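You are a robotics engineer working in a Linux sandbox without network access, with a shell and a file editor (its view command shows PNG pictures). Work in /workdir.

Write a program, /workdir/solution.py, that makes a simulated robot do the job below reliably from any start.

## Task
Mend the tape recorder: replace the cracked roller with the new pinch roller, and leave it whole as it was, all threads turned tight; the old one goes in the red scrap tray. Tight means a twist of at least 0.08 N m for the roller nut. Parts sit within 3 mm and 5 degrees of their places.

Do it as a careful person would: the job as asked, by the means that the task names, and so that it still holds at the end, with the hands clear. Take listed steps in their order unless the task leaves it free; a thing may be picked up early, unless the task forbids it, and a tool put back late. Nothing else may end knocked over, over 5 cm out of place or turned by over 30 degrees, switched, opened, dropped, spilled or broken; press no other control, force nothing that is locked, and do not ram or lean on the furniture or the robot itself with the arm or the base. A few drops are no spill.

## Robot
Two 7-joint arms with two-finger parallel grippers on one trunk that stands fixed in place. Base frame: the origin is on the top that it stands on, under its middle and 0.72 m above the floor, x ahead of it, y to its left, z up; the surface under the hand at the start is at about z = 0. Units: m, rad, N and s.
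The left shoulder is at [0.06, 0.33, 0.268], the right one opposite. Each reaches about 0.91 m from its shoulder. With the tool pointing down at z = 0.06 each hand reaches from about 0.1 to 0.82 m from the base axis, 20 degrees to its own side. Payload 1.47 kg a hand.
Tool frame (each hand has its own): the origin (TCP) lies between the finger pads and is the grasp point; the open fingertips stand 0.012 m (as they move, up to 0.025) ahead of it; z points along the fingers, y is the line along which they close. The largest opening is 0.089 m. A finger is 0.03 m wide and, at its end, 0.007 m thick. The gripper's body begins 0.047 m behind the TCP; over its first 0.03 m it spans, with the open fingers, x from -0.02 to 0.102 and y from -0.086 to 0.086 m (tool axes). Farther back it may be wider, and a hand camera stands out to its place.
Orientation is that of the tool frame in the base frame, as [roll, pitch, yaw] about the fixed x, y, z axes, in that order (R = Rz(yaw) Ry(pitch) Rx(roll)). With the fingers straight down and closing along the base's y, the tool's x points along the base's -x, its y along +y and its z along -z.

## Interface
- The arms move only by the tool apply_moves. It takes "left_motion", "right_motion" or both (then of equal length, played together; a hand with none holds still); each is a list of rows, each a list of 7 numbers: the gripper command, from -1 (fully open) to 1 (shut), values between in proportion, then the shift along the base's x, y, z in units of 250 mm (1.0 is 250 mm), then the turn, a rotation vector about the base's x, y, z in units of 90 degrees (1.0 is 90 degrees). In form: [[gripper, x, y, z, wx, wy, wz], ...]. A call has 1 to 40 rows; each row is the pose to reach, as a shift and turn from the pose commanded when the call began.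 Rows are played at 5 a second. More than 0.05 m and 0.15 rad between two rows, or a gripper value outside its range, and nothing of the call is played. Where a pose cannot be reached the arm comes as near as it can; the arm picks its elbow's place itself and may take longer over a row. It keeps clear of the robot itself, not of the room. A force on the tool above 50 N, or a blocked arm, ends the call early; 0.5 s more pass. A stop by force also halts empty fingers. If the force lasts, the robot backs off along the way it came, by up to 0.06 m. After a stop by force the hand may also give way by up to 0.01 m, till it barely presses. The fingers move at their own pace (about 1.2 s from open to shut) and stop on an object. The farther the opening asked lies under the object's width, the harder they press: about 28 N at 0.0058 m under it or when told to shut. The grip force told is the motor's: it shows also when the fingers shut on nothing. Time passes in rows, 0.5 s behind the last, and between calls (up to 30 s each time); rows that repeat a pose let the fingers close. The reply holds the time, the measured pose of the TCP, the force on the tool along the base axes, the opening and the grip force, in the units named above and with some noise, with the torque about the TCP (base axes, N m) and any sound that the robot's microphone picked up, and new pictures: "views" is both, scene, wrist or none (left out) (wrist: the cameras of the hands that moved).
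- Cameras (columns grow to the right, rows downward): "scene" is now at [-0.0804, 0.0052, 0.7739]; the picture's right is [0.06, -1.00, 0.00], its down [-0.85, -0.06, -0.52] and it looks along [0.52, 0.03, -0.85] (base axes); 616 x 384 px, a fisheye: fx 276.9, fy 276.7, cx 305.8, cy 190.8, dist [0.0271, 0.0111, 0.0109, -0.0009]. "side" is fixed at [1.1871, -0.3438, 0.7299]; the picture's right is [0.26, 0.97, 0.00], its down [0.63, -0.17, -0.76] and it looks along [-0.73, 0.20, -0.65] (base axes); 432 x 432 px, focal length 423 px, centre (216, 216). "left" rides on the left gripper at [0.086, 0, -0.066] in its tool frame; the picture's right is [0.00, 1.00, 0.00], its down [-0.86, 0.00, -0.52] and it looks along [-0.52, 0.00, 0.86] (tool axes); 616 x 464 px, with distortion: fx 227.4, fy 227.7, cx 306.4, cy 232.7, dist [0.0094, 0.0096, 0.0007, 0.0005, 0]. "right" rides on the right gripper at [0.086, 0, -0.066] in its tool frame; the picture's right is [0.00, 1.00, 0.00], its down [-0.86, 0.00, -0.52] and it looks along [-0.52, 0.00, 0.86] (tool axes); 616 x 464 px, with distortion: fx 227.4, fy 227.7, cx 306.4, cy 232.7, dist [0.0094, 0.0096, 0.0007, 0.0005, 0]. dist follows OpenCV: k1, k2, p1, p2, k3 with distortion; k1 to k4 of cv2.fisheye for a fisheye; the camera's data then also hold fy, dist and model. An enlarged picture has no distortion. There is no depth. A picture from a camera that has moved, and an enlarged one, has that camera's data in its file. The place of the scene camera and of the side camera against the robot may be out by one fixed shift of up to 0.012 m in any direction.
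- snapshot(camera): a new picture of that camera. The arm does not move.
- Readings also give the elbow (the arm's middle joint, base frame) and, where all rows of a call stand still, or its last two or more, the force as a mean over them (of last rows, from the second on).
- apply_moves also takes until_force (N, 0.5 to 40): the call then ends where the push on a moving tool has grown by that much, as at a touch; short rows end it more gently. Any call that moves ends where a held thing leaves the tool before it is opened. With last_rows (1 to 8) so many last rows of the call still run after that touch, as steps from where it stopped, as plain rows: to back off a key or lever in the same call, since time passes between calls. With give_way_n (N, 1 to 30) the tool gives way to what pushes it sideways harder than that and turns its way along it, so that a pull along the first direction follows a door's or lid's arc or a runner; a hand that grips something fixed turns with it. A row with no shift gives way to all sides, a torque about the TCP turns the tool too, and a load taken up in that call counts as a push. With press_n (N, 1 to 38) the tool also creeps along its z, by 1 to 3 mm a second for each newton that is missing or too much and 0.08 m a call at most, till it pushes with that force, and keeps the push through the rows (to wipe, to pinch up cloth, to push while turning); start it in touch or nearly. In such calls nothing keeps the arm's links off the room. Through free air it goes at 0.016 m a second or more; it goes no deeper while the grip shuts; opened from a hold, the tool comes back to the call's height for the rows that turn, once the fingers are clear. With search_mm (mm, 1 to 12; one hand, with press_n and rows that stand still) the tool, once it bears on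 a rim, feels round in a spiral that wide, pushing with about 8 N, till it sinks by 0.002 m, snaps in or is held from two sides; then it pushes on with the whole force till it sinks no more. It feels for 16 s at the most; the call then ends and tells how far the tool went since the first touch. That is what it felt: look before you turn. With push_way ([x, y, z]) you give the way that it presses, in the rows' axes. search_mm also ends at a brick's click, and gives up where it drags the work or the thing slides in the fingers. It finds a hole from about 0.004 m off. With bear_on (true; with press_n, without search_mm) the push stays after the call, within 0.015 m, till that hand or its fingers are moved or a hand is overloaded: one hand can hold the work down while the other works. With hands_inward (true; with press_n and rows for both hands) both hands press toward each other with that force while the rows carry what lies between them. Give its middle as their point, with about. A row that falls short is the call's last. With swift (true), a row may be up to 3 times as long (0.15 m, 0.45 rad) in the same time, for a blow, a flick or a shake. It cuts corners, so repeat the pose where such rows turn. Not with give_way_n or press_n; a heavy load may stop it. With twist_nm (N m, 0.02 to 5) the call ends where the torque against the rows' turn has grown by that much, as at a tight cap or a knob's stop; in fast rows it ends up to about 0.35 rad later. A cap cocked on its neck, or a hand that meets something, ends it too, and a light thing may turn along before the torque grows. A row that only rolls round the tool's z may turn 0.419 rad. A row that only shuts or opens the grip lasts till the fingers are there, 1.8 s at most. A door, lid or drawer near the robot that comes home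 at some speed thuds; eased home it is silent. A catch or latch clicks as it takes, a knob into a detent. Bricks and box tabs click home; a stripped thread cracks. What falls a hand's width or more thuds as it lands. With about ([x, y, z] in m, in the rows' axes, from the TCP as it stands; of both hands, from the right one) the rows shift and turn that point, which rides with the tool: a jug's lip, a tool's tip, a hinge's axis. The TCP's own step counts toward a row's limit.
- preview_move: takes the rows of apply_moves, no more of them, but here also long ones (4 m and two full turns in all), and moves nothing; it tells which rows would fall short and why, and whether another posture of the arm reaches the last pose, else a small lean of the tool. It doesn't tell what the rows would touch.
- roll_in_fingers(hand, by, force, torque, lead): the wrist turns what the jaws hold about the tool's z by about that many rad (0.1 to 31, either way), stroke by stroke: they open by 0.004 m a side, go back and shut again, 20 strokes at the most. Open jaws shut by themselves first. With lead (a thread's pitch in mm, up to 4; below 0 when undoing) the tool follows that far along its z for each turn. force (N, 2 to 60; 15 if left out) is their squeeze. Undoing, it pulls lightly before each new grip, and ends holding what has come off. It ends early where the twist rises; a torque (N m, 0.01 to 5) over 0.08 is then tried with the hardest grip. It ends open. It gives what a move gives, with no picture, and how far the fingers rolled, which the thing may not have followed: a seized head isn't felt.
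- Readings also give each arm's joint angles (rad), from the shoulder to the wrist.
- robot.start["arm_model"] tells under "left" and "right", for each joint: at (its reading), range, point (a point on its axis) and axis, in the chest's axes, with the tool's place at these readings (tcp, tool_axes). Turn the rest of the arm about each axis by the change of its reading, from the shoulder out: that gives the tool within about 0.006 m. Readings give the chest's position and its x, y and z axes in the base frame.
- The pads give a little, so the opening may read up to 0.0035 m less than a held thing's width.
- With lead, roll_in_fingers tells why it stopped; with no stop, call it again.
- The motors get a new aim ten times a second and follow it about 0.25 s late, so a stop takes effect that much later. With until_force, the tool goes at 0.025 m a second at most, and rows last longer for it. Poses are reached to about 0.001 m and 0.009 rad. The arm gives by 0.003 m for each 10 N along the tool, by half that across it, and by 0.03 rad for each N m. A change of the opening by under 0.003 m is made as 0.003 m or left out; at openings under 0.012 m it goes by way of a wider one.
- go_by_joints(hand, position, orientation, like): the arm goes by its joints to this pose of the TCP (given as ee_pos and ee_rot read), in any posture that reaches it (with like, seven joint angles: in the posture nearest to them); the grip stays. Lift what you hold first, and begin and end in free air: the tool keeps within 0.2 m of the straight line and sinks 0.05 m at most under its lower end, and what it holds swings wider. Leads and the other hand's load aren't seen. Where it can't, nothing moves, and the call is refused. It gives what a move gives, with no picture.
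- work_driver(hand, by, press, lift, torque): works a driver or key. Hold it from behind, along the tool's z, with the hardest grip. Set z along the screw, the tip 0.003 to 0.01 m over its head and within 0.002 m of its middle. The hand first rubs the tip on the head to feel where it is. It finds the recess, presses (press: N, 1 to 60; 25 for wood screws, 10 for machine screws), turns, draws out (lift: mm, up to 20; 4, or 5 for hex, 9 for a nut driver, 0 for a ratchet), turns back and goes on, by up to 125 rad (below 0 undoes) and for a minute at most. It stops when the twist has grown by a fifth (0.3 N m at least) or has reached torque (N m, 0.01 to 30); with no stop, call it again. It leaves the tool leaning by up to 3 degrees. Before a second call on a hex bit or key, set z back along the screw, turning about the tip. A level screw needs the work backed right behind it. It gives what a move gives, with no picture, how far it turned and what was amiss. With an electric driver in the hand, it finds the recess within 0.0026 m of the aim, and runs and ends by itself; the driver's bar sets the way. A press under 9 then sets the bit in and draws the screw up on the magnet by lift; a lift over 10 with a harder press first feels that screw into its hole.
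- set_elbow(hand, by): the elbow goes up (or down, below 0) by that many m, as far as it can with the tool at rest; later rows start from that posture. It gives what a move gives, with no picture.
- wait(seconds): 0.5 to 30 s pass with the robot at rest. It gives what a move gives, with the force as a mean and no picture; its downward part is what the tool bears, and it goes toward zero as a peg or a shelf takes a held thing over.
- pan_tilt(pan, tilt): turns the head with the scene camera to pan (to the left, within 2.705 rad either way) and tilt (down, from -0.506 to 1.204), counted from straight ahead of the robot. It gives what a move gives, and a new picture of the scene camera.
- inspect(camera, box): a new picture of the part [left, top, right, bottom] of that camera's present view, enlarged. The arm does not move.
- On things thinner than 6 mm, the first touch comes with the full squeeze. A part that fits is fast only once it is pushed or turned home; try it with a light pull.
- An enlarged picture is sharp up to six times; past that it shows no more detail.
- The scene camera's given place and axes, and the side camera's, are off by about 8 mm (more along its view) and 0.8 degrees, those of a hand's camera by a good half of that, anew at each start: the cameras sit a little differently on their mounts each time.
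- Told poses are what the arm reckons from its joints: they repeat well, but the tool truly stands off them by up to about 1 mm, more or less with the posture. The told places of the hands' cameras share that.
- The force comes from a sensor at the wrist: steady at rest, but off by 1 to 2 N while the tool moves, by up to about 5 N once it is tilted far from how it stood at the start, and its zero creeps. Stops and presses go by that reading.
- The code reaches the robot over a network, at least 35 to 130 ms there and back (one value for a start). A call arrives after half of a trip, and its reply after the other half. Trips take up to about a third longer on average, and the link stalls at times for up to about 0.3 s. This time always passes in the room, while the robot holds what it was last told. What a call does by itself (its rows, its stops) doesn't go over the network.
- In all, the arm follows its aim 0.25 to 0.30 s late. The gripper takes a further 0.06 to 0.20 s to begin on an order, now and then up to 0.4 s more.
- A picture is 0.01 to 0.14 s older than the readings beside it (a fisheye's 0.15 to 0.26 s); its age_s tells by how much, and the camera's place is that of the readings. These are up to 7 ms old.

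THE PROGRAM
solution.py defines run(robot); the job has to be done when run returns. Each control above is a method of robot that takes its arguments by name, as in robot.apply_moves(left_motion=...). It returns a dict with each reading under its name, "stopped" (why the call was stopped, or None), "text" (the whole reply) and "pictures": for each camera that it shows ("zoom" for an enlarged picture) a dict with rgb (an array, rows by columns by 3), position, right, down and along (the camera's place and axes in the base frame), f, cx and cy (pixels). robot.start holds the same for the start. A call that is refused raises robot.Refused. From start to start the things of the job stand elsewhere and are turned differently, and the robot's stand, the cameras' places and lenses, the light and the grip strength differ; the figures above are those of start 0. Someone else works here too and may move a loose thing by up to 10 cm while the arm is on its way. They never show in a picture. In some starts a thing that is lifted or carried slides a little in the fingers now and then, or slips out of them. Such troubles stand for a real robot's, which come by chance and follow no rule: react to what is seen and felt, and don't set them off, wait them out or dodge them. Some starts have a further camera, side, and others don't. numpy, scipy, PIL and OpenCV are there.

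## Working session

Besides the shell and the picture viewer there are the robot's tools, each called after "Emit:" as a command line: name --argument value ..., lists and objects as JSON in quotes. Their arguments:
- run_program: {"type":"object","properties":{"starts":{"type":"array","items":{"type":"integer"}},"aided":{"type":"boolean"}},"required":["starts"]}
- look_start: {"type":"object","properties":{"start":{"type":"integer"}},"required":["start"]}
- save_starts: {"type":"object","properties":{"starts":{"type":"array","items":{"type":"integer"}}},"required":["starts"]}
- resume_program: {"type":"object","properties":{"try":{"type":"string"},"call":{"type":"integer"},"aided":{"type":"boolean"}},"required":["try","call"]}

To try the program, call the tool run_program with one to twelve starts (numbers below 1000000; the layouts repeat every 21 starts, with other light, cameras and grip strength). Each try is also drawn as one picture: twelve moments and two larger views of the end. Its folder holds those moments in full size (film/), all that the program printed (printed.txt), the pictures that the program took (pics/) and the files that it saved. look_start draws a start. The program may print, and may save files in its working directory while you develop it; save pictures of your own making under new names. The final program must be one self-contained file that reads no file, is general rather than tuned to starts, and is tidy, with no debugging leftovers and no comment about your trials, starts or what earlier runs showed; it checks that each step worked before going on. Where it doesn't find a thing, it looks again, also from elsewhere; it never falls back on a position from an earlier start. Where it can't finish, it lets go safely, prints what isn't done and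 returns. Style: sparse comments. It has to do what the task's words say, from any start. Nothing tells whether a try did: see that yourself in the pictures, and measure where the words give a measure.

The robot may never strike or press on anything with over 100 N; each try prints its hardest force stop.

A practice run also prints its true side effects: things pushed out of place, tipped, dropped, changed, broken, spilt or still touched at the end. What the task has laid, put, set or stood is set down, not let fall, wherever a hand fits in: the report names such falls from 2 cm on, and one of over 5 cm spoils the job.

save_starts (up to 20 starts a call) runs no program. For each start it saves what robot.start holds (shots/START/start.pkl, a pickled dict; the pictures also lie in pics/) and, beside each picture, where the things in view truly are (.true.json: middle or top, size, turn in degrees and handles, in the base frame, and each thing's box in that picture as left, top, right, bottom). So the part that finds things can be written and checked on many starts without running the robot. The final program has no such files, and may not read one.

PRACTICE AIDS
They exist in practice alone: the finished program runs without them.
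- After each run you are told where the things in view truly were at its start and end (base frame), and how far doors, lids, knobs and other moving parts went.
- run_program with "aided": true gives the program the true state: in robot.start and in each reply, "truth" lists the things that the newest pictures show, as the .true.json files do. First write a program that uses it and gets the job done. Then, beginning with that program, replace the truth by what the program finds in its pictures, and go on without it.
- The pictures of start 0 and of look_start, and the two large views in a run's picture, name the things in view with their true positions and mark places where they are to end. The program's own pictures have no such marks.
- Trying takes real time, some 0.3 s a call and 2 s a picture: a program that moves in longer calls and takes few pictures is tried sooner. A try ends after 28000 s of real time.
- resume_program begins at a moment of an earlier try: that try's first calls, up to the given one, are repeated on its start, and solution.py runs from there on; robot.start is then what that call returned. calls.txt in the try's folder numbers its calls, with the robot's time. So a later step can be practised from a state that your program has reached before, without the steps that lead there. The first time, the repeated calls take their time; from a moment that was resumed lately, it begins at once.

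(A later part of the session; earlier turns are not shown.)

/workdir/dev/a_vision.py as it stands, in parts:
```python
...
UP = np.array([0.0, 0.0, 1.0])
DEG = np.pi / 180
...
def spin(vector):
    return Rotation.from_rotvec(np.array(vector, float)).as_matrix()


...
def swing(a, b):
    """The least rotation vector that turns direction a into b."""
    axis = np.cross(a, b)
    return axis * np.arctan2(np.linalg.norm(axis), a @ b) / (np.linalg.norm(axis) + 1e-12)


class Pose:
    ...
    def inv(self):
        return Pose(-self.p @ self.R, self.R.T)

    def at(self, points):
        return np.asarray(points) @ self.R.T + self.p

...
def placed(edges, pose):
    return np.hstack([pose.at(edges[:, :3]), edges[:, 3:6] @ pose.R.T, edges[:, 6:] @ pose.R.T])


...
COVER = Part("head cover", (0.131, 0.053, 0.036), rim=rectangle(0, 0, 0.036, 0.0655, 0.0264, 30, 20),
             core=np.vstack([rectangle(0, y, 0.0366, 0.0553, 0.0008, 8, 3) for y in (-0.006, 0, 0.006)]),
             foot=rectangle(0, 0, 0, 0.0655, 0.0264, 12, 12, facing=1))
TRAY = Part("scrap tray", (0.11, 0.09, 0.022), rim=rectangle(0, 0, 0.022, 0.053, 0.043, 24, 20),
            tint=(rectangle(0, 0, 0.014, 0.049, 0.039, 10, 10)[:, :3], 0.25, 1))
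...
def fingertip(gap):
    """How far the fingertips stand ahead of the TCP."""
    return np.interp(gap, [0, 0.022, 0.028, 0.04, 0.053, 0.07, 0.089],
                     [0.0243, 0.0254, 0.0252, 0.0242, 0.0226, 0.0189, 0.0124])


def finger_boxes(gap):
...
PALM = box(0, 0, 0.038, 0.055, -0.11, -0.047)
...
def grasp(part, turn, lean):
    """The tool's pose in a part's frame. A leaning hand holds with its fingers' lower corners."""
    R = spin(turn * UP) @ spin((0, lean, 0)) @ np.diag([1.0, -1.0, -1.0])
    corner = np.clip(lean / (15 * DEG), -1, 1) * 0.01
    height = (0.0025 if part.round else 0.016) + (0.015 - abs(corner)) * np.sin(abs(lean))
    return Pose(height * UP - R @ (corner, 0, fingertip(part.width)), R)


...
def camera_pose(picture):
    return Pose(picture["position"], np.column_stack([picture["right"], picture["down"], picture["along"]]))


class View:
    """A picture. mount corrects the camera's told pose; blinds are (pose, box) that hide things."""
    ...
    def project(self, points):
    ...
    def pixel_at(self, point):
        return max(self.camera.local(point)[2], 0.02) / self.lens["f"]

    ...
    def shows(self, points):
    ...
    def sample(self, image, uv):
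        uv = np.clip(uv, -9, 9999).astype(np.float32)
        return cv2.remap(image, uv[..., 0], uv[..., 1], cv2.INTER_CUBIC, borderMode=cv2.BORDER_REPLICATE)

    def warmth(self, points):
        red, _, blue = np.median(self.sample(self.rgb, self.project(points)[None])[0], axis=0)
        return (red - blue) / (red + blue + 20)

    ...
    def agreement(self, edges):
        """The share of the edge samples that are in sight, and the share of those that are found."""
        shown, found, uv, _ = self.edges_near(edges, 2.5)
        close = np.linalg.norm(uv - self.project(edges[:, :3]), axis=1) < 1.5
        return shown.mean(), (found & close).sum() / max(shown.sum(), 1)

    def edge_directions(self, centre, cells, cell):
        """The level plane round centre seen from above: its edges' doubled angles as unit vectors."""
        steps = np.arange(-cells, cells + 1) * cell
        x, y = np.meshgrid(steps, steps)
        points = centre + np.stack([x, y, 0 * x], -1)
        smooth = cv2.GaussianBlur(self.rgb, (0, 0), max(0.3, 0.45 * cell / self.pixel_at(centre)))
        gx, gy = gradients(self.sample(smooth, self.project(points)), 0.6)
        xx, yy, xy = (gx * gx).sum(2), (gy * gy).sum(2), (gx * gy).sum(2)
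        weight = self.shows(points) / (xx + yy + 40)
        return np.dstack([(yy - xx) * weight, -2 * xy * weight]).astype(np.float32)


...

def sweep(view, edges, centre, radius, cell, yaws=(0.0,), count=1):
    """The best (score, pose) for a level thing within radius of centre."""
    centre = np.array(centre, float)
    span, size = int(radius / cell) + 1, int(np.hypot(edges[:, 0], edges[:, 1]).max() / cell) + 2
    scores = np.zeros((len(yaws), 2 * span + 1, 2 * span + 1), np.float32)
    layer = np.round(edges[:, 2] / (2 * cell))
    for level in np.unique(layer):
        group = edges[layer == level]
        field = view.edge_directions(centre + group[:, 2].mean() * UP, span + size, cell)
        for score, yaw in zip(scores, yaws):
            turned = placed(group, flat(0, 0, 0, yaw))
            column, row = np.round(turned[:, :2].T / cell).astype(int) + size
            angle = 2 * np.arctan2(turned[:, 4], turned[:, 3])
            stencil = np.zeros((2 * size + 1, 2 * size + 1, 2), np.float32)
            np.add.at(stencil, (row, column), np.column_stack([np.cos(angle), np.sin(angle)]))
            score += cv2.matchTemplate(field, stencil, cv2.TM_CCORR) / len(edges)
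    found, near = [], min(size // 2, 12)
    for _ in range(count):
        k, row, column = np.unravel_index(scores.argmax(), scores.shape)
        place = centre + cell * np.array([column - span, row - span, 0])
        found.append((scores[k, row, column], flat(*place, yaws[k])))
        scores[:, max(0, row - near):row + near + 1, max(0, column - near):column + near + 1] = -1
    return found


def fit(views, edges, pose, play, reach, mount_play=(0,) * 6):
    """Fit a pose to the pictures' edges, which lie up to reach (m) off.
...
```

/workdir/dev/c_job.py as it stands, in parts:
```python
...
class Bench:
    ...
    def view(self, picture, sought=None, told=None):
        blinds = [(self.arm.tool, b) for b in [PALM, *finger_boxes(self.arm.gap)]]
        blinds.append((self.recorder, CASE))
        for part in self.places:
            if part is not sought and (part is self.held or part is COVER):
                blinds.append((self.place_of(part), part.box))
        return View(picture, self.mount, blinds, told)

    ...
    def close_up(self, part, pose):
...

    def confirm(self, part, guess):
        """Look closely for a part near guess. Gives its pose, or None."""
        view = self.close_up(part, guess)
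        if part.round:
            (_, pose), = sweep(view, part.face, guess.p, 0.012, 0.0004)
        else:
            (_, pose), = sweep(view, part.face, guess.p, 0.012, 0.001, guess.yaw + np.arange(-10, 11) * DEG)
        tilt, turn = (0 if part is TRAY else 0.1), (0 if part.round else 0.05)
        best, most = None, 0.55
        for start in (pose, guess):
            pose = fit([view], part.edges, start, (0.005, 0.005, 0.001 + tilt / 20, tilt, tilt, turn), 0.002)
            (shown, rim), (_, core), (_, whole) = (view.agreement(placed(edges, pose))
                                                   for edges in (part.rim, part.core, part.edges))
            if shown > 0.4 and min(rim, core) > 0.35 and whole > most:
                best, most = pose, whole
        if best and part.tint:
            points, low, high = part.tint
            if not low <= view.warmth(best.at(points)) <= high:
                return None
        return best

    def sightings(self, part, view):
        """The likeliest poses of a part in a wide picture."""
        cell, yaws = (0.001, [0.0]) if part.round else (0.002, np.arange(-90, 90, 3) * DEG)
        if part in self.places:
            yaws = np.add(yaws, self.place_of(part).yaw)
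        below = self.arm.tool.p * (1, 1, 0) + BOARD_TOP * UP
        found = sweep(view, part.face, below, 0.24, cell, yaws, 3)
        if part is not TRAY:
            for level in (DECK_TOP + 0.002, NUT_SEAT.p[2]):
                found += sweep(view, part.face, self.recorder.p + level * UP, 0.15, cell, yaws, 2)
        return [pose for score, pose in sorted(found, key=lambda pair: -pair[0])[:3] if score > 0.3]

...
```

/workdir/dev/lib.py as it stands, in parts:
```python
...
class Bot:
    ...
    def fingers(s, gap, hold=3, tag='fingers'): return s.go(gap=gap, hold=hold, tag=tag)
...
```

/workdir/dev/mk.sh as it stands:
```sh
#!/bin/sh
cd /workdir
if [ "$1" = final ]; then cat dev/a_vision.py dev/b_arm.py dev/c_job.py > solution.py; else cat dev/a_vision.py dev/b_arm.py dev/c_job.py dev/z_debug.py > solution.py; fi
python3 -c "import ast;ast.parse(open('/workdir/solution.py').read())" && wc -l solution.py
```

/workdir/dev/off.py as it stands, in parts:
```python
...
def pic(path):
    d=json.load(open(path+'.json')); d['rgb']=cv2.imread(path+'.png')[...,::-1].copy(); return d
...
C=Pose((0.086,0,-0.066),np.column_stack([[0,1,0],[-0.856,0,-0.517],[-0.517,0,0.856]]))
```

```bash
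cd /workdir; for d in runs/022_*; do echo == $d; grep -E "confirm.* grip " $d/printed.txt | sed -E 's/guess.*tilt/tilt/' | cut -c1-200; grep -E "search_mm" $d/printed.txt | cut -c1-100; done; cat dev/off.py
```

```text
== runs/022_start0
  #31 confirm head cover tilt 0.4 yaw 180.0 ['0.71', 98, 81, 91, '0.71', 98, 81, 91] grip [ 0.7 -0.7 38.6] [ 0.5  0.1 -0. ] ['T[244.7  74.5  56. ] 0']
  #51 confirm roller nut tilt 0.2 yaw -140.2 ['0.94', 90, 100, 92, '0.92', 84, 100, 86] grip [-1.   0.4 27.7] [-0.2 -0.3  0. ] ['T[ 36.2 -62.9 117.7] 0']
  #56 confirm roller nut tilt 0.7 yaw 59.8 ['0.95', 93, 100, 90, '0.97', 91, 100, 91] grip [-1.9 -0.1 27.1] [-0.2 -0.7  0. ] ['T[104.9 -40.8 119.7] 0']
  #75 confirm cracked roller tilt 1.0 yaw -140.2 ['0.87', 82, 100, 93, '0.87', 82, 100, 93, 0.31] grip [ 0.  -0.3 27.8] [ 1.2 -0.4  0. ] ['T[243.7 -44.9  50.7] 1']
  #95 confirm new roller tilt 0.9 yaw -140.2 ['1.00', 68, 100, 87, '1.00', 66, 100, 85, 0.05] grip [ 0.4  0.1 27.4] [-0.8 -0.2  0. ] ['T[ 34.6 -64.2 127.7] 1']
  #97 confirm new roller tilt 1.0 yaw -140.2 ['1.00', 71, 100, 88, '1.00', 71, 100, 88, 0.06] grip [ 0.3  0.1 27.4] [-0.9 -0.2  0. ] ['T[ 35.4 -63.6 128.5] 1']
  #114 confirm roller nut tilt 0.7 yaw -149.9 ['1.00', 71, 100, 82, '1.00', 78, 100, 86] grip [ 0.4 -0.2 27.3] [ 0.  -0.6  0. ] ['T[ 35.4 -63.6 128.5] 0']
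  #116 confirm roller nut tilt 0.7 yaw -140.2 ['1.00', 84, 100, 88, '1.00', 82, 100, 87] grip [ 0.3 -0.5 27.3] [ 0.2 -0.6  0. ] ['T[ 35.3 -63.4 128.2] 0']
  #149 confirm head cover tilt 0.9 yaw 0.3 ['0.72', 88, 89, 90, '0.72', 87, 83, 86] grip [-0.8  0.9 38.4] [-0.6  0.7  0. ] ['T[ -1.2 -58.6 141.2] 0']
   #100 t=328.1 appl 3 {'press_n': 6, 'search_mm': 3} p=[ 36.1 -60.7 117. ] F=[0.6, -0.6, 1.0] Mz=-0
   #119 t=354.8 appl 3 {'press_n': 6, 'search_mm': 3} p=[ 36.3 -60.4 134.6] F=[-0.1, -0.5, 0.6] Mz=0
== runs/022_start12
  #31 confirm head cover tilt 0.3 yaw -180.0 ['1.00', 99, 72, 89, '0.99', 79, 45, 68] grip [-0.6  0.2 37.9] [ 0.4 -0.6  0. ] ['T[243.2  72.7  56. ] 0']
  #51 confirm roller nut tilt 1.0 yaw -130.6 ['0.92', 91, 100, 95, '0.92', 91, 100, 92] grip [-1.  -0.3 29. ] [-0.2 -0.8  0. ] ['T[ 35.  -60.2 117.8] 0']
  #56 confirm roller nut tilt 0.2 yaw -130.6 ['1.00', 90, 100, 92, '1.00', 89, 100, 92] grip [ 0.1  0.  29.5] [-0.2 -0.5  0. ] ['T[102.4 -41.5 117.8] 1']
  #76 confirm cracked roller tilt 1.2 yaw -119.8 ['1.00', 75, 100, 89, '1.00', 78, 100, 91, 0.25] grip [ 0.4  0.  27.3] [-1.   0.3  0. ] ['T[242.1 -41.4  48.8] 1']
  #96 confirm new roller tilt 0.0 yaw -130.6 ['0.95', 77, 100, 90, '0.95', 77, 100, 90, 0.04] grip [-0.3 -0.5 28. ] [ 0.3 -0.3  0. ] ['T[ 34.5 -62.4 127.8] 0']
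  #98 confirm new roller tilt 0.0 yaw -130.7 ['0.93', 75, 100, 89, '0.93', 75, 100, 89, 0.03] grip [-0.4 -0.5 28. ] [ 0.3 -0.3  0. ] ['T[ 34.  -62.6 127.7] 0']
  #115 confirm roller nut tilt 0.5 yaw -130.7 ['1.00', 95, 100, 94, '1.00', 93, 100, 94] grip [ 0.1 -0.4 27.7] [ 0.2 -0.8  0. ] ['T[ 34.  -62.6 127.7] 0']
  #117 confirm roller nut tilt 0.4 yaw -130.6 ['1.00', 93, 100, 91, '1.00', 93, 100, 91] grip [ 0.1 -0.4 27.8] [ 0.2 -0.7  0. ] ['T[ 34.1 -62.5 127.7] 0']
  #153 confirm head cover tilt 0.2 yaw 0.0 ['0.91', 87, 83, 86, '0.91', 87, 83, 86] grip [ 0.5 -1.1 38.6] [ 0.  0. -0.] ['T[ -1.7 -58.2 140.7] 0']
   #101 t=346.1 appl 3 {'press_n': 6, 'search_mm': 3} p=[ 36.3 -61.3 117.3] F=[0.9, 0.4, 1.1] Mz=0.0
   #120 t=375.0 appl 3 {'press_n': 6, 'search_mm': 3} p=[ 36.3 -60.4 134.4] F=[0.5, 0.2, 1.3] Mz=0.0
== runs/022_start13
  #30 confirm head cover tilt 1.2 yaw -0.0 ['0.71', 91, 78, 81, '0.71', 91, 78, 81] grip [ 0.6  1.1 38.7] [-0.7 -0.   0. ] ['T[245.2  74.6  56. ] 0']
  #50 confirm roller nut tilt 0.6 yaw 80.7 ['1.00', 89, 100, 91, '1.00', 90, 100, 92] grip [-0.1  0.1 27.7] [-0.4 -0.5  0. ] ['T[ 35.4 -61.6 118. ] 0']
  #54 confirm roller nut tilt 0.2 yaw -170.1 ['1.00', 95, 100, 93, '1.00', 90, 100, 92] grip [-0.4  0.2 27.9] [-0.4 -0.6  0. ] ['T[104.8 -40.4 119. ] 0']
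  #75 confirm cracked roller tilt 1.1 yaw -170.1 ['0.92', 72, 100, 89, '0.93', 71, 100, 88, 0.39] grip [ 0.  -0.1 27.3] [-1.   0.2  0. ] ['T[244.1 -41.4  50. ] 1']
  #95 confirm new roller tilt 0.4 yaw -170.1 ['0.93', 80, 100, 91, '0.93', 76, 100, 90, 0.02] grip [-10.1   0.2  29.5] [  0.1 -13.9   0. ] ['T[ 35.6 -62.6 127. ] 0']
  #97 confirm new roller tilt 0.4 yaw -170.1 ['0.92', 80, 100, 91, '0.92', 80, 100, 91, 0.02] grip [-10.1   0.2  29.4] [  0.1 -13.9   0. ] ['T[ 35.5 -62.4 127.2] 0']
  #114 confirm roller nut tilt 2.3 yaw -170.1 ['1.00', 89, 100, 92, '1.00', 25, 10, 20] grip [ 0.1  0.8 33.5] [-1.9 -0.1  0. ] ['T[ 36.3 -61.2 122.2] 2']
  #116 confirm roller nut tilt 2.3 yaw -170.1 ['1.00', 89, 100, 91, '1.00', 89, 100, 91] grip [ 0.1  0.8 33.4] [-2.  -0.1  0. ] ['T[ 36.4 -61.6 121.7] 2']
  #147 confirm head cover tilt 1.2 yaw -0.5 ['0.80', 91, 72, 84, '0.80', 91, 72, 84] grip [ 0.6  0.2 38.6] [-0.2  1.   0. ] ['T[  0.1 -56.8 141.7] 0']
== runs/022_start18
  #31 confirm head cover tilt 0.4 yaw 179.6 ['0.96', 61, 48, 53, '0.91', 70, 46, 63] grip [ 1.2 -1.3 37.6] [ 0.6 -0.   0. ] ['T[245.   74.4  53. ] 0']
  #36 confirm head cover tilt 4.4 yaw -179.9 ['0.92', 67, 78, 68, '0.91', 75, 34, 61] grip [ 6.3 -2.5 39.1] [ 5.  -0.2  0. ] ['T[244.3  73.7  52. ] 1']
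  #38 confirm head cover tilt 5.2 yaw 179.9 ['0.91', 86, 81, 80, '0.91', 86, 81, 80] grip [ 5.   0.7 41.4] [ 0. -2.  0.] ['T[238.5  72.8  53. ] 5']
  #64 confirm roller nut tilt 0.4 yaw 4.2 ['0.91', 84, 100, 88, '0.92', 88, 100, 90] grip [-1.2  0.5 28.1] [-0.1 -0.3  0. ] ['T[ 35.9 -61.4 117.1] 0']
  #68 confirm roller nut tilt 0.3 yaw -139.6 ['0.91', 87, 100, 90, '0.89', 87, 100, 89] grip [-0.3  0.6 27.9] [-0.2 -0.4  0. ] ['T[106.4 -40.8 119.1] 1']
  #88 confirm cracked roller tilt 1.4 yaw -119.6 ['0.92', 70, 100, 88, '0.90', 75, 100, 90, 0.28] grip [-0.1  0.7 27.8] [-1.3 -0.1  0. ] ['T[243.4 -39.7  49.1] 1']
  #108 confirm new roller tilt 0.1 yaw -89.8 ['0.98', 79, 100, 91, '0.98', 79, 100, 91, -0.0] grip [ 0.6  0.2 27.2] [ 0.1 -0.   0. ] ['T[ 35.9 -61.4 127.1] 0']
  #110 confirm new roller tilt 0.1 yaw -139.7 ['0.97', 82, 100, 93, '0.95', 82, 100, 93, -0.02] grip [ 0.8  0.3 26.9] [ 0.1  0.  -0. ] ['T[ 36.1 -61.4 127.6] 0']
  #126 confirm roller nut tilt 2.3 yaw -139.7 ['1.00', 85, 100, 87, '0.97', 20, 10, 18] grip [ 0.6 -0.4 33.5] [ 2.3 -0.3  0. ] ['T[ 37.4 -62.9 121.6] 2']
  #128 confirm roller nut tilt 2.3 yaw -139.7 ['1.00', 90, 100, 91, '1.00', 90, 100, 91] grip [ 0.6 -0.3 33.4] [ 2.3 -0.3  0. ] ['T[ 37.4 -62.9 123. ] 2']
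  #163 confirm head cover tilt 0.3 yaw 0.0 ['0.91', 95, 81, 90, '0.91', 95, 81, 90] grip [ 0.3 -0.8 39. ] [ 0.4  0.4 -0. ] ['T[ -0.4 -57.  141. ] 0']
   #131 t=393.9 appl 3 {'press_n': 6, 'search_mm': 3} p=[ 37.4 -61.  140.1] F=[0.4, 0.4, 0.3] Mz=0.0
== runs/022_start3
  #30 confirm head cover tilt 0.4 yaw 0.0 ['0.79', 100, 71, 87, '0.76', 98, 78, 91] grip [ 0.2  0.6 39.5] [-0.4  0.3  0. ] ['T[244.   73.5  56. ] 0']
  #50 confirm roller nut tilt 0.5 yaw -167.9 ['1.00', 84, 100, 89, '1.00', 84, 100, 89] grip [-0.7  0.4 29.8] [-0.7 -0.2  0. ] ['T[ 35.3 -62.7 118.1] 0']
  #55 confirm roller nut tilt 0.2 yaw -167.9 ['0.88', 83, 96, 88, '0.88', 83, 96, 88] grip [-1.4  1.2 29.6] [-0.8 -0.1  0. ] ['T[105.  -39.6 119.1] 1']
  #76 confirm cracked roller tilt 0.3 yaw 179.9 ['0.85', 78, 100, 92, '0.85', 82, 100, 93, 0.32] grip [ 0.2  0.9 27.7] [-0.4  0.1  0. ] ['T[242.1 -39.9  50.1] 0']
  #96 confirm new roller tilt 0.5 yaw -167.9 ['0.88', 84, 100, 94, '0.87', 82, 100, 93, -0.05] grip [-5.1  0.8 29. ] [-0.  -6.6  0. ] ['T[ 36.  -61.6 127.1] 0']
  #98 confirm new roller tilt 0.5 yaw -168.0 ['0.88', 81, 100, 92, '0.88', 79, 100, 92, -0.04] grip [-5.   0.8 28.9] [-0.  -6.6  0. ] ['T[ 36.4 -61.4 128.3] 0']
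  #115 confirm roller nut tilt 0.3 yaw -165.0 ['0.89', 85, 100, 90, '0.91', 87, 100, 91] grip [-0.4  0.8 27.5] [-0.1 -0.5  0. ] ['T[ 36.2 -60.4 128.3] 0']
  #117 confirm roller nut tilt 0.3 yaw -168.0 ['0.92', 91, 100, 93, '0.91', 89, 100, 92] grip [-0.3  0.7 27.3] [-0.1 -0.5  0. ] ['T[ 35.3 -60.8 128.3] 0']
  #149 confirm head cover tilt 1.0 yaw -0.1 ['0.72', 84, 51, 64, '0.78', 88, 56, 76] grip [ 0.2  0.4 38.7] [-0.2  1.1  0. ] ['T[ -0.  -58.1 141.3] 0']
   #101 t=355.2 appl 3 {'press_n': 6, 'search_mm': 3} p=[ 34.5 -60.7 119.1] F=[0.5, 0.5, 0.8] Mz=0.0
   #120 t=385.5 appl 3 {'press_n': 6, 'search_mm': 3} p=[ 36.  -62.8 134. ] F=[0.1, 0.6, -0.2] Mz=0.
== runs/022_start5
  #30 confirm head cover tilt 0.3 yaw 0.0 ['1.00', 91, 81, 87, '1.00', 91, 81, 87] grip [ 0.3  0.1 39. ] [ 0.1 -0.4  0. ] ['T[243.9  74.3  56. ] 0']
  #50 confirm roller nut tilt 0.6 yaw -150.5 ['0.89', 87, 100, 92, '0.91', 84, 100, 91] grip [-0.5  0.7 28.7] [-0.1 -0.2  0. ] ['T[ 35.1 -61.  118.4] 0']
  #54 confirm roller nut tilt 0.1 yaw -150.5 ['0.97', 95, 100, 93, '0.98', 93, 100, 91] grip [-0.8 -0.4 29.3] [-0.1 -0.2  0. ] ['T[105.6 -39.5 118.4] 0']
  #74 confirm cracked roller tilt 0.7 yaw -150.5 ['0.87', 78, 100, 92, '0.87', 76, 100, 90, 0.33] grip [ 0.3 -0.3 27.7] [-0.8 -0.6  0. ] ['T[242.3 -41.4  49.4] 1']
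  #94 confirm new roller tilt 0.2 yaw -150.5 ['0.92', 72, 100, 88, '0.92', 69, 100, 87, 0.02] grip [ 0.6 -0.5 27.9] [ 0.1  0.  -0. ] ['T[ 36.1 -62.8 127.4] 0']
  #96 confirm new roller tilt 0.3 yaw -150.5 ['0.92', 76, 100, 90, '0.92', 76, 100, 90, 0.07] grip [ 0.7 -0.4 27.8] [ 0.1 -0.   0. ] ['T[ 36.1 -62.5 128.3] 0']
  #113 confirm roller nut tilt 0.5 yaw -150.5 ['0.91', 89, 100, 89, '0.91', 84, 100, 85] grip [ 0.5 -0.6 27.2] [-0.3 -0.5  0. ] ['T[ 35.7 -61.7 128.3] 0']
  #115 confirm roller nut tilt 0.6 yaw -150.5 ['0.91', 84, 100, 87, '0.91', 84, 100, 87] grip [ 0.5 -0.4 27.1] [-0.3 -0.5  0. ] ['T[ 35.8 -61.4 128.2] 0']
  #147 confirm head cover tilt 0.2 yaw 0.1 ['1.00', 97, 80, 85, '1.00', 97, 80, 85] grip [ 0.2  0.2 38.9] [-0.2  0.2  0. ] ['T[ -0.1 -58.8 141.2] 0']
   #118 t=367.1 appl 3 {'press_n': 6, 'search_mm': 3} p=[ 35.7 -60.4 133.9] F=[-0.3, -0.4, 0.1] Mz=-
== runs/022_start8
  #31 confirm head cover tilt 0.2 yaw 180.0 ['0.91', 92, 83, 89, '1.00', 76, 50, 67] grip [ 1.4  0.7 39.1] [ 0.1 -0.1  0. ] ['T[246.   75.5  56. ] 0']
  #51 confirm roller nut tilt 0.6 yaw -141.0 ['0.89', 89, 100, 92, '0.89', 87, 100, 91] grip [-1.   0.8 29.6] [-0.2 -0.2  0. ] ['T[ 36.5 -60.4 117.5] 0']
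  #55 confirm roller nut tilt 0.2 yaw -141.0 ['1.00', 87, 100, 92, '1.00', 92, 100, 90] grip [ 0.2 -0.1 29.9] [ 0.1 -0.3  0. ] ['T[107.6 -40.1 118.5] 0']
  #75 confirm cracked roller tilt 0.9 yaw -119.2 ['0.83', 76, 100, 91, '0.80', 79, 100, 92, 0.32] grip [ 0.4 -0.2 27.5] [ 0.8  0.3 -0. ] ['T[247.4 -42.5  49.5] 1']
  #95 confirm new roller tilt 0.2 yaw -141.0 ['0.93', 78, 100, 90, '0.92', 72, 100, 88, 0.02] grip [ 1.2 -0.4 27.6] [-0.1 -0.   0. ] ['T[ 36.4 -61.8 127.5] 0']
  #97 confirm new roller tilt 0.2 yaw -140.8 ['0.93', 78, 100, 90, '0.93', 78, 100, 90, 0.04] grip [ 1.1 -0.3 27.5] [-0.1 -0.   0. ] ['T[ 36.9 -61.4 127.2] 0']
  #114 confirm roller nut tilt 0.2 yaw -150.1 ['1.00', 90, 100, 91, '1.00', 92, 100, 92] grip [-0.  -0.4 27.5] [-0.1 -0.2  0. ] ['T[ 36.9 -61.4 128.2] 0']
  #116 confirm roller nut tilt 0.2 yaw -140.9 ['1.00', 92, 100, 91, '1.00', 92, 100, 91] grip [ 0.1 -0.3 27.4] [-0.1 -0.1  0. ] ['T[ 36.9 -61.5 128.2] 0']
  #148 confirm head cover tilt 0.4 yaw 0.1 ['0.92', 95, 77, 85, '0.92', 95, 77, 85] grip [-1.4 -0.9 39. ] [ 0.3  0.3 -0. ] ['T[  1.7 -57.9 140.2] 0']
   #100 t=340.8 appl 3 {'press_n': 6, 'search_mm': 3} p=[ 35.9 -59.6 117.2] F=[0.1, 0.4, 0.8] Mz=0.0
   #119 t=364.4 appl 3 {'press_n': 6, 'search_mm': 3} p=[ 35.3 -60.9 134.4] F=[0.2, -0.4, 0.8] Mz=0.
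== runs/022_start9
  #30 confirm head cover tilt 0.2 yaw 0.0 ['1.00', 94, 80, 88, '1.00', 94, 80, 88] grip [-0.   0.2 38.6] [-0.  -0.4  0. ] ['T[244.7  74.8  57. ] 0']
  #50 confirm roller nut tilt 0.6 yaw 69.7 ['0.92', 94, 100, 95, '0.92', 98, 100, 98] grip [-1.7  1.1 27.7] [-0.6 -0.7  0. ] ['T[ 35.8 -62.6 117.5] 0']
  #54 confirm roller nut tilt 0.1 yaw -156.6 ['0.89', 91, 100, 94, '0.89', 89, 100, 92] grip [-1.7  0.9 27.9] [-0.5 -0.9  0. ] ['T[105.5 -42.3 119.5] 1']
  #75 confirm cracked roller tilt 0.3 yaw -165.1 ['0.85', 78, 100, 92, '0.85', 80, 100, 92, 0.43] grip [-0.7 -0.2 26. ] [-0.1 -0.   0. ] ['T[245.3 -40.6  45.5] 0']
  #101 confirm new roller tilt 0.4 yaw -156.6 ['0.90', 83, 100, 93, '0.92', 81, 100, 93, 0.0] grip [-10.    0.6  29.4] [ -0.4 -13.8   0. ] ['T[ 34.9 -63.  128.5] 0']
  #103 confirm new roller tilt 0.4 yaw -156.5 ['0.90', 81, 100, 92, '0.90', 81, 100, 92, 0.01] grip [-10.    0.7  29.3] [ -0.4 -13.8   0. ] ['T[ 35.1 -63.  128.1] 0']
  #120 confirm roller nut tilt 0.6 yaw -157.7 ['0.92', 89, 100, 91, '0.94', 86, 100, 91] grip [-0.1 -0.3 27.8] [-0.1 -0.5  0. ] ['T[ 35.7 -61.6 128.1] 0']
  #122 confirm roller nut tilt 0.6 yaw -156.6 ['0.92', 91, 100, 93, '0.94', 86, 100, 91] grip [-0.1 -0.3 27.8] [-0.1 -0.5  0. ] ['T[ 35.3 -61.7 128.1] 0']
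  #154 confirm head cover tilt 0.1 yaw 0.1 ['1.00', 96, 81, 91, '1.00', 96, 81, 91] grip [-1.   0.2 38.8] [-0.2  0.1  0. ] ['T[  0.6 -57.1 141.1] 0']
# offline helpers
import json,glob,os
exec(open('/workdir/dev/a_vision.py').read())
np.set_printoptions(precision=2,suppress=True,linewidth=200)
def pic(path):
    d=json.load(open(path+'.json')); d['rgb']=cv2.imread(path+'.png')[...,::-1].copy(); return d
def draw(view,edges,name,scale=2,crop=None):
    im=cv2.resize(view.lens['rgb'][...,::-1].copy(),None,fx=scale,fy=scale,interpolation=cv2.INTER_CUBIC)
    shown,found,uv,n=view.edges_near(edges,2.5)
    pr=view.project(edges[:,:3])
    for s,f,a,b in zip(shown,found,pr,uv):
        ok=f and np.linalg.norm(a-b)<1.5
        cv2.circle(im,tuple(((a+0.5)*scale-0.5).round().astype(int).tolist()),1,(255,0,0) if not s else (0,255,0) if ok else (0,0,255),-1)
    if crop: im=im[crop[1]*scale:crop[3]*scale,crop[0]*scale:crop[2]*scale]
    if name: cv2.imwrite(name,im)
    return im
C=Pose((0.086,0,-0.066),np.column_stack([[0,1,0],[-0.856,0,-0.517],[-0.517,0,0.856]]))
```

```bash
cd /workdir; ls runs/022_start18/ runs/022_start18/pics | head -80; cat runs/022_start18/pics/031_right.json | head -50; cat dev/m.py
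```

```text
runs/022_start18/:
calls.txt
film
film.png
pics
printed.txt
solution.py

runs/022_start18/pics:
000_left.json
000_left.png
000_right.json
000_right.png
000_scene.json
000_scene.png
000_side.json
000_side.png
007_scene.json
007_scene.png
010_right.json
010_right.png
013_right.json
013_right.png
015_right.json
015_right.png
018_right.json
018_right.png
020_right.json
020_right.png
023_right.json
023_right.png
024_right.json
024_right.png
026_right.json
026_right.png
030_right.json
030_right.png
040_right.json
040_right.png
046_right.json
046_right.png
048_right.json
048_right.png
055_right.json
055_right.png
060_right.json
060_right.png
062_right.json
062_right.png
064_right.json
064_right.png
065_zoom.json
065_zoom.png
068_zoom.json
068_zoom.png
073_zoom.json
073_zoom.png
077_zoom.json
077_zoom.png
081_zoom.json
081_zoom.png
085_zoom.json
085_zoom.png
091_zoom.json
091_zoom.png
093_right.json
093_right.png
095_zoom.json
095_zoom.png
097_zoom.json
097_zoom.png
104_right.json
104_right.png
107_zoom.json
107_zoom.png
112_zoom.json
112_zoom.png
113_right.json
113_right.png
114_zoom.json
import sys,cv2,numpy as np
# montage: m.py out cols width files...
out,cols,w=sys.argv[1],int(sys.argv[2]),int(sys.argv[3])
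ims=[]
for f in sys.argv[4:]:
    i=cv2.imread(f if f.endswith('.png') else f+'.png'); i=cv2.resize(i,(w,w*464//616),interpolation=cv2.INTER_AREA)
    cv2.putText(i,f[-28:],(4,14),0,0.45,(0,255,255),1); ims.append(i)
while len(ims)%cols: ims.append(ims[0]*0)
cv2.imwrite(f'/tmp/v/{out}.png',np.vstack([np.hstack(ims[i:i+cols]) for i in range(0,len(ims),cols)]))cat: runs/022_start18/pics/031_right.json: No such file or directory
```

```bash
cd /workdir; mkdir -p /tmp/v; P=runs/022_start18/pics; python3 dev/m.py a 2 616 $P/040_right $P/046_right $P/048_right $P/055_right; cat $P/040_right.json; sed -n 25,45p runs/022_start18/calls.txt
```

```text
{"position": [0.1084, 0.0097, 0.1435], "right": [0.6513, 0.7588, 0.0064], "down": [0.6455, -0.5585, 0.5209], "along": [0.3988, -0.3351, -0.8536], "f": 227.4, "cx": 306.4, "cy": 232.7, "fy": 227.7, "dist": [0.0094, 0.0096, 0.0007, 0.0005, 0], "model": "radial", "age_s": 0.045}25 50.7 s apply_moves
26 52.5 s apply_moves
27 55.4 s apply_moves
28 60.0 s apply_moves
29 61.7 s apply_moves
30 63.2 s apply_moves
31 63.3 s snapshot
32 64.4 s apply_moves
33 68.2 s apply_moves
34 69.8 s apply_moves
35 71.3 s apply_moves
36 71.4 s snapshot
37 72.6 s apply_moves
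38 72.7 s snapshot
39 73.8 s apply_moves
40 77.8 s apply_moves
41 79.4 s apply_moves
42 80.9 s apply_moves
43 81.0 s snapshot
44 82.5 s apply_moves
45 83.8 s apply_moves
```

View /tmp/v/a.png

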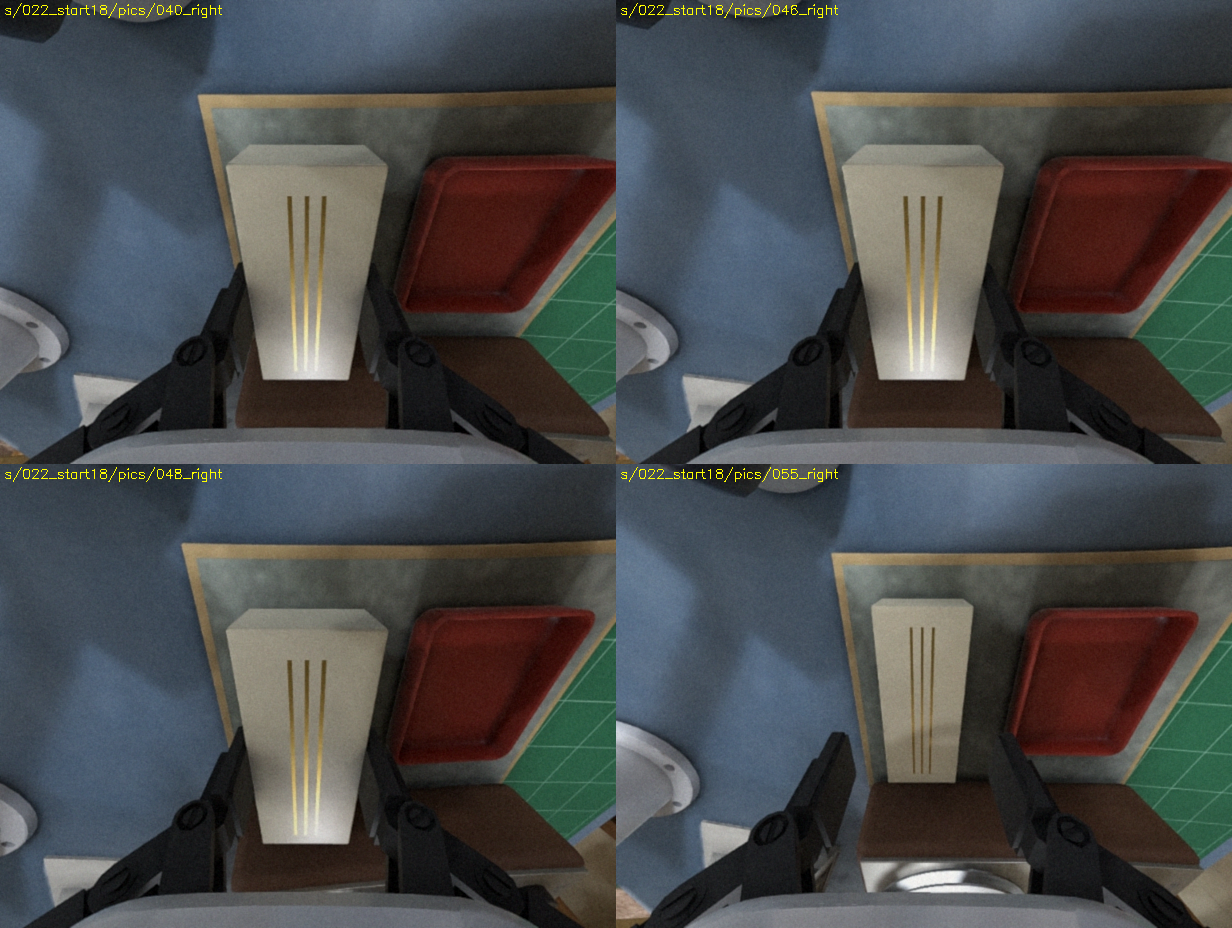

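```bash
cd /workdir; cp -r dev dev_v1; python3 - <<'E'
s=open('dev/a_vision.py').read()
s=s.replace('''    def edge_directions(self, centre, cells, cell):''','''    def likeliest(self, edges, poses, blur, count):
        """Those poses at which the edges best follow the picture's, smeared over blur (m)."""
        gx, gy, noise = self.slopes
        field = doubled_angles(gx, gy, 4 * noise ** 2)
        field = cv2.GaussianBlur(field, (0, 0), blur / self.pixel_at(poses[0].p))
        world = np.array([placed(edges, pose) for pose in poses])
        uv = self.project(world[..., :3])
        along = self.project(world[..., :3] + 1e-4 * world[..., 3:6]) - uv
        angle = 2 * np.arctan2(along[..., 1], along[..., 0])
        scores = (self.sample(field, uv) * np.stack([np.cos(angle), np.sin(angle)], -1)).sum((1, 2))
        return [poses[i] for i in np.argsort(-scores)[:count]]

    def edge_directions(self, centre, cells, cell):''')
s=s.replace('''        """The level plane round centre seen from above: its edges' doubled angles as unit vectors."""''','''        """The edges of the level plane round centre, as seen from above."""''')
s=s.replace('''        xx, yy, xy = (gx * gx).sum(2), (gy * gy).sum(2), (gx * gy).sum(2)
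        weight = self.shows(points) / (xx + yy + 40)
        return np.dstack([(yy - xx) * weight, -2 * xy * weight]).astype(np.float32)
''','''        return doubled_angles(gx, gy, 40) * self.shows(points)[..., None]
''')
s=s.replace('''def sweep(view''','''def doubled_angles(gx, gy, faint):
    """Edge directions as vectors at twice their angle, of unit length unless the edge is faint."""
    xx, yy, xy = (gx * gx).sum(2), (gy * gy).sum(2), (gx * gy).sum(2)
    return (np.dstack([yy - xx, -2 * xy]) / (xx + yy + faint)[..., None]).astype(np.float32)


def sweep(view''',1)
open('dev/a_vision.py','w').write(s)
E
cat > dev/t5.py <<'E'
exec(open('/workdir/dev/off.py').read())
import sys,time,re
def tests():
    for d in sorted(glob.glob('runs/022_*')):
        for f in sorted(glob.glob(d+'/pics/*.json')):
            yield f[:-5]
def held(view,part,tool,grip):
    pivot=Pose((0,0,fingertip(part.width)-0.005))
    slides=[tool@Pose((x,0,z))@pivot@Pose(R=spin((0,t*DEG,0)))@pivot.inv()@grip for x,z,t in product(np.arange(-8,8.1,1)*1e-3,np.arange(-2,13,1)*1e-3,range(-12,13,2))]
    t=time.process_time()
    out=[]
    for start in view.likeliest(part.face,slides,0.0006,3):
        pose=fit([view],part.edges,start,(0.005,0.005,0.006,0.1,0.1,0 if part.round else 0.05),0.002)
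        g0=tool.inv()@start; g=tool.inv()@pose
        print('   ',g0.p*1000,swing(-UP,g0.R[:,2])/DEG,'->',g.p*1000,swing(-UP,g.R[:,2])/DEG,[round(view.agreement(placed(e,pose))[1],2) for e in (part.rim,part.core,part.edges)])
    print(time.process_time()-t)
for f in ['runs/022_start18/pics/040_right','runs/022_start18/pics/048_right']:
    p=pic(f); cam=camera_pose(p); tool=cam@C.inv()
    v=View(p,Pose((0.0001,0.0019,-0.0005),spin(np.array([.07,.07,-.24])*DEG)),[(tool,b) for b in [PALM,*finger_boxes(0.0527)]])
    held(v,COVER,tool,grasp(COVER,0,0).inv())
E
python3 dev/t5.py
```

```text
    [ 0.   0.  42.6] [-0.  0.  0.] -> [-0.27 -0.   43.09] [ 0.08  0.06 -0.  ] [np.float64(0.99), np.float64(0.83), np.float64(0.93)]
    [ 4.27  0.   42.59] [-0. -2.  0.] -> [ 4.64  0.01 42.3 ] [ 0.14 -2.02  0.  ] [np.float64(0.91), np.float64(0.79), np.float64(0.83)]
    [ 0.   0.  43.6] [-0.  0.  0.] -> [-0.27 -0.   43.09] [ 0.08  0.06 -0.  ] [np.float64(0.99), np.float64(0.83), np.float64(0.93)]
0.24170710499999992
    [ 0.    0.   42.61] [-0.  0.  0.] -> [-0.22 -0.03 43.09] [ 0.13 -0.    0.  ] [np.float64(0.96), np.float64(0.85), np.float64(0.92)]
    [ 0.    0.   43.61] [-0.  0.  0.] -> [-0.22 -0.03 43.09] [ 0.13 -0.    0.  ] [np.float64(0.96), np.float64(0.85), np.float64(0.92)]
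    [ 4.27  0.   42.59] [-0. -2.  0.] -> [ 4.65  0.02 42.26] [ 0.11 -2.01  0.  ] [np.float64(0.87), np.float64(0.79), np.float64(0.8)]
0.17843313800000005
```

```bash
cd /workdir; python3 - <<'E'
s=open('dev/c_job.py').read()
old=s[s.index('    def confirm(self, part, guess):'):s.index('    def sightings(self')]
new='''    def slides(self):
        """The poses to which the held part may have slid between the fingers."""
        pads = Pose((0, 0, fingertip(self.held.width) - 0.005))
        return [self.arm.tool @ pads @ Pose((x / 1000, 0, z / 1000), spin((0, turn * DEG, 0))) @ pads.inv() @ self.grip
                for x, z, turn in product(range(-8, 9), range(-6, 13), range(-12, 13, 2))]

    def confirm(self, part, guess):
        """Look closely for a part near guess. Gives its pose, or None."""
        view = self.close_up(part, guess)
        if part is self.held:
            starts = view.likeliest(part.face, self.slides(), 0.0005, 3)
        elif part.round:
            starts = [sweep(view, part.face, guess.p, 0.012, 0.0004)[0][1]]
        else:
            starts = [sweep(view, part.face, guess.p, 0.012, 0.001, guess.yaw + np.arange(-10, 11) * DEG)[0][1]]
        tilt, turn = (0 if part is TRAY else 0.1), (0 if part.round else 0.05)
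        best, most = None, 0.55
        for start in (*starts, guess):
            pose = fit([view], part.edges, start, (0.005, 0.005, 0.001 + tilt / 20, tilt, tilt, turn), 0.002)
            (shown, rim), (_, core), (_, whole) = (view.agreement(placed(edges, pose))
                                                   for edges in (part.rim, part.core, part.edges))
            if shown > 0.4 and min(rim, core) > 0.35 and whole > most:
                best, most = pose, whole
        if best and part.tint:
            points, low, high = part.tint
            if not low <= view.warmth(best.at(points)) <= high:
                return None
        return best

'''
s=s.replace(old,new)
open('dev/c_job.py','w').write(s)
E
dev/mk.sh
```

```text
1181 solution.py
```

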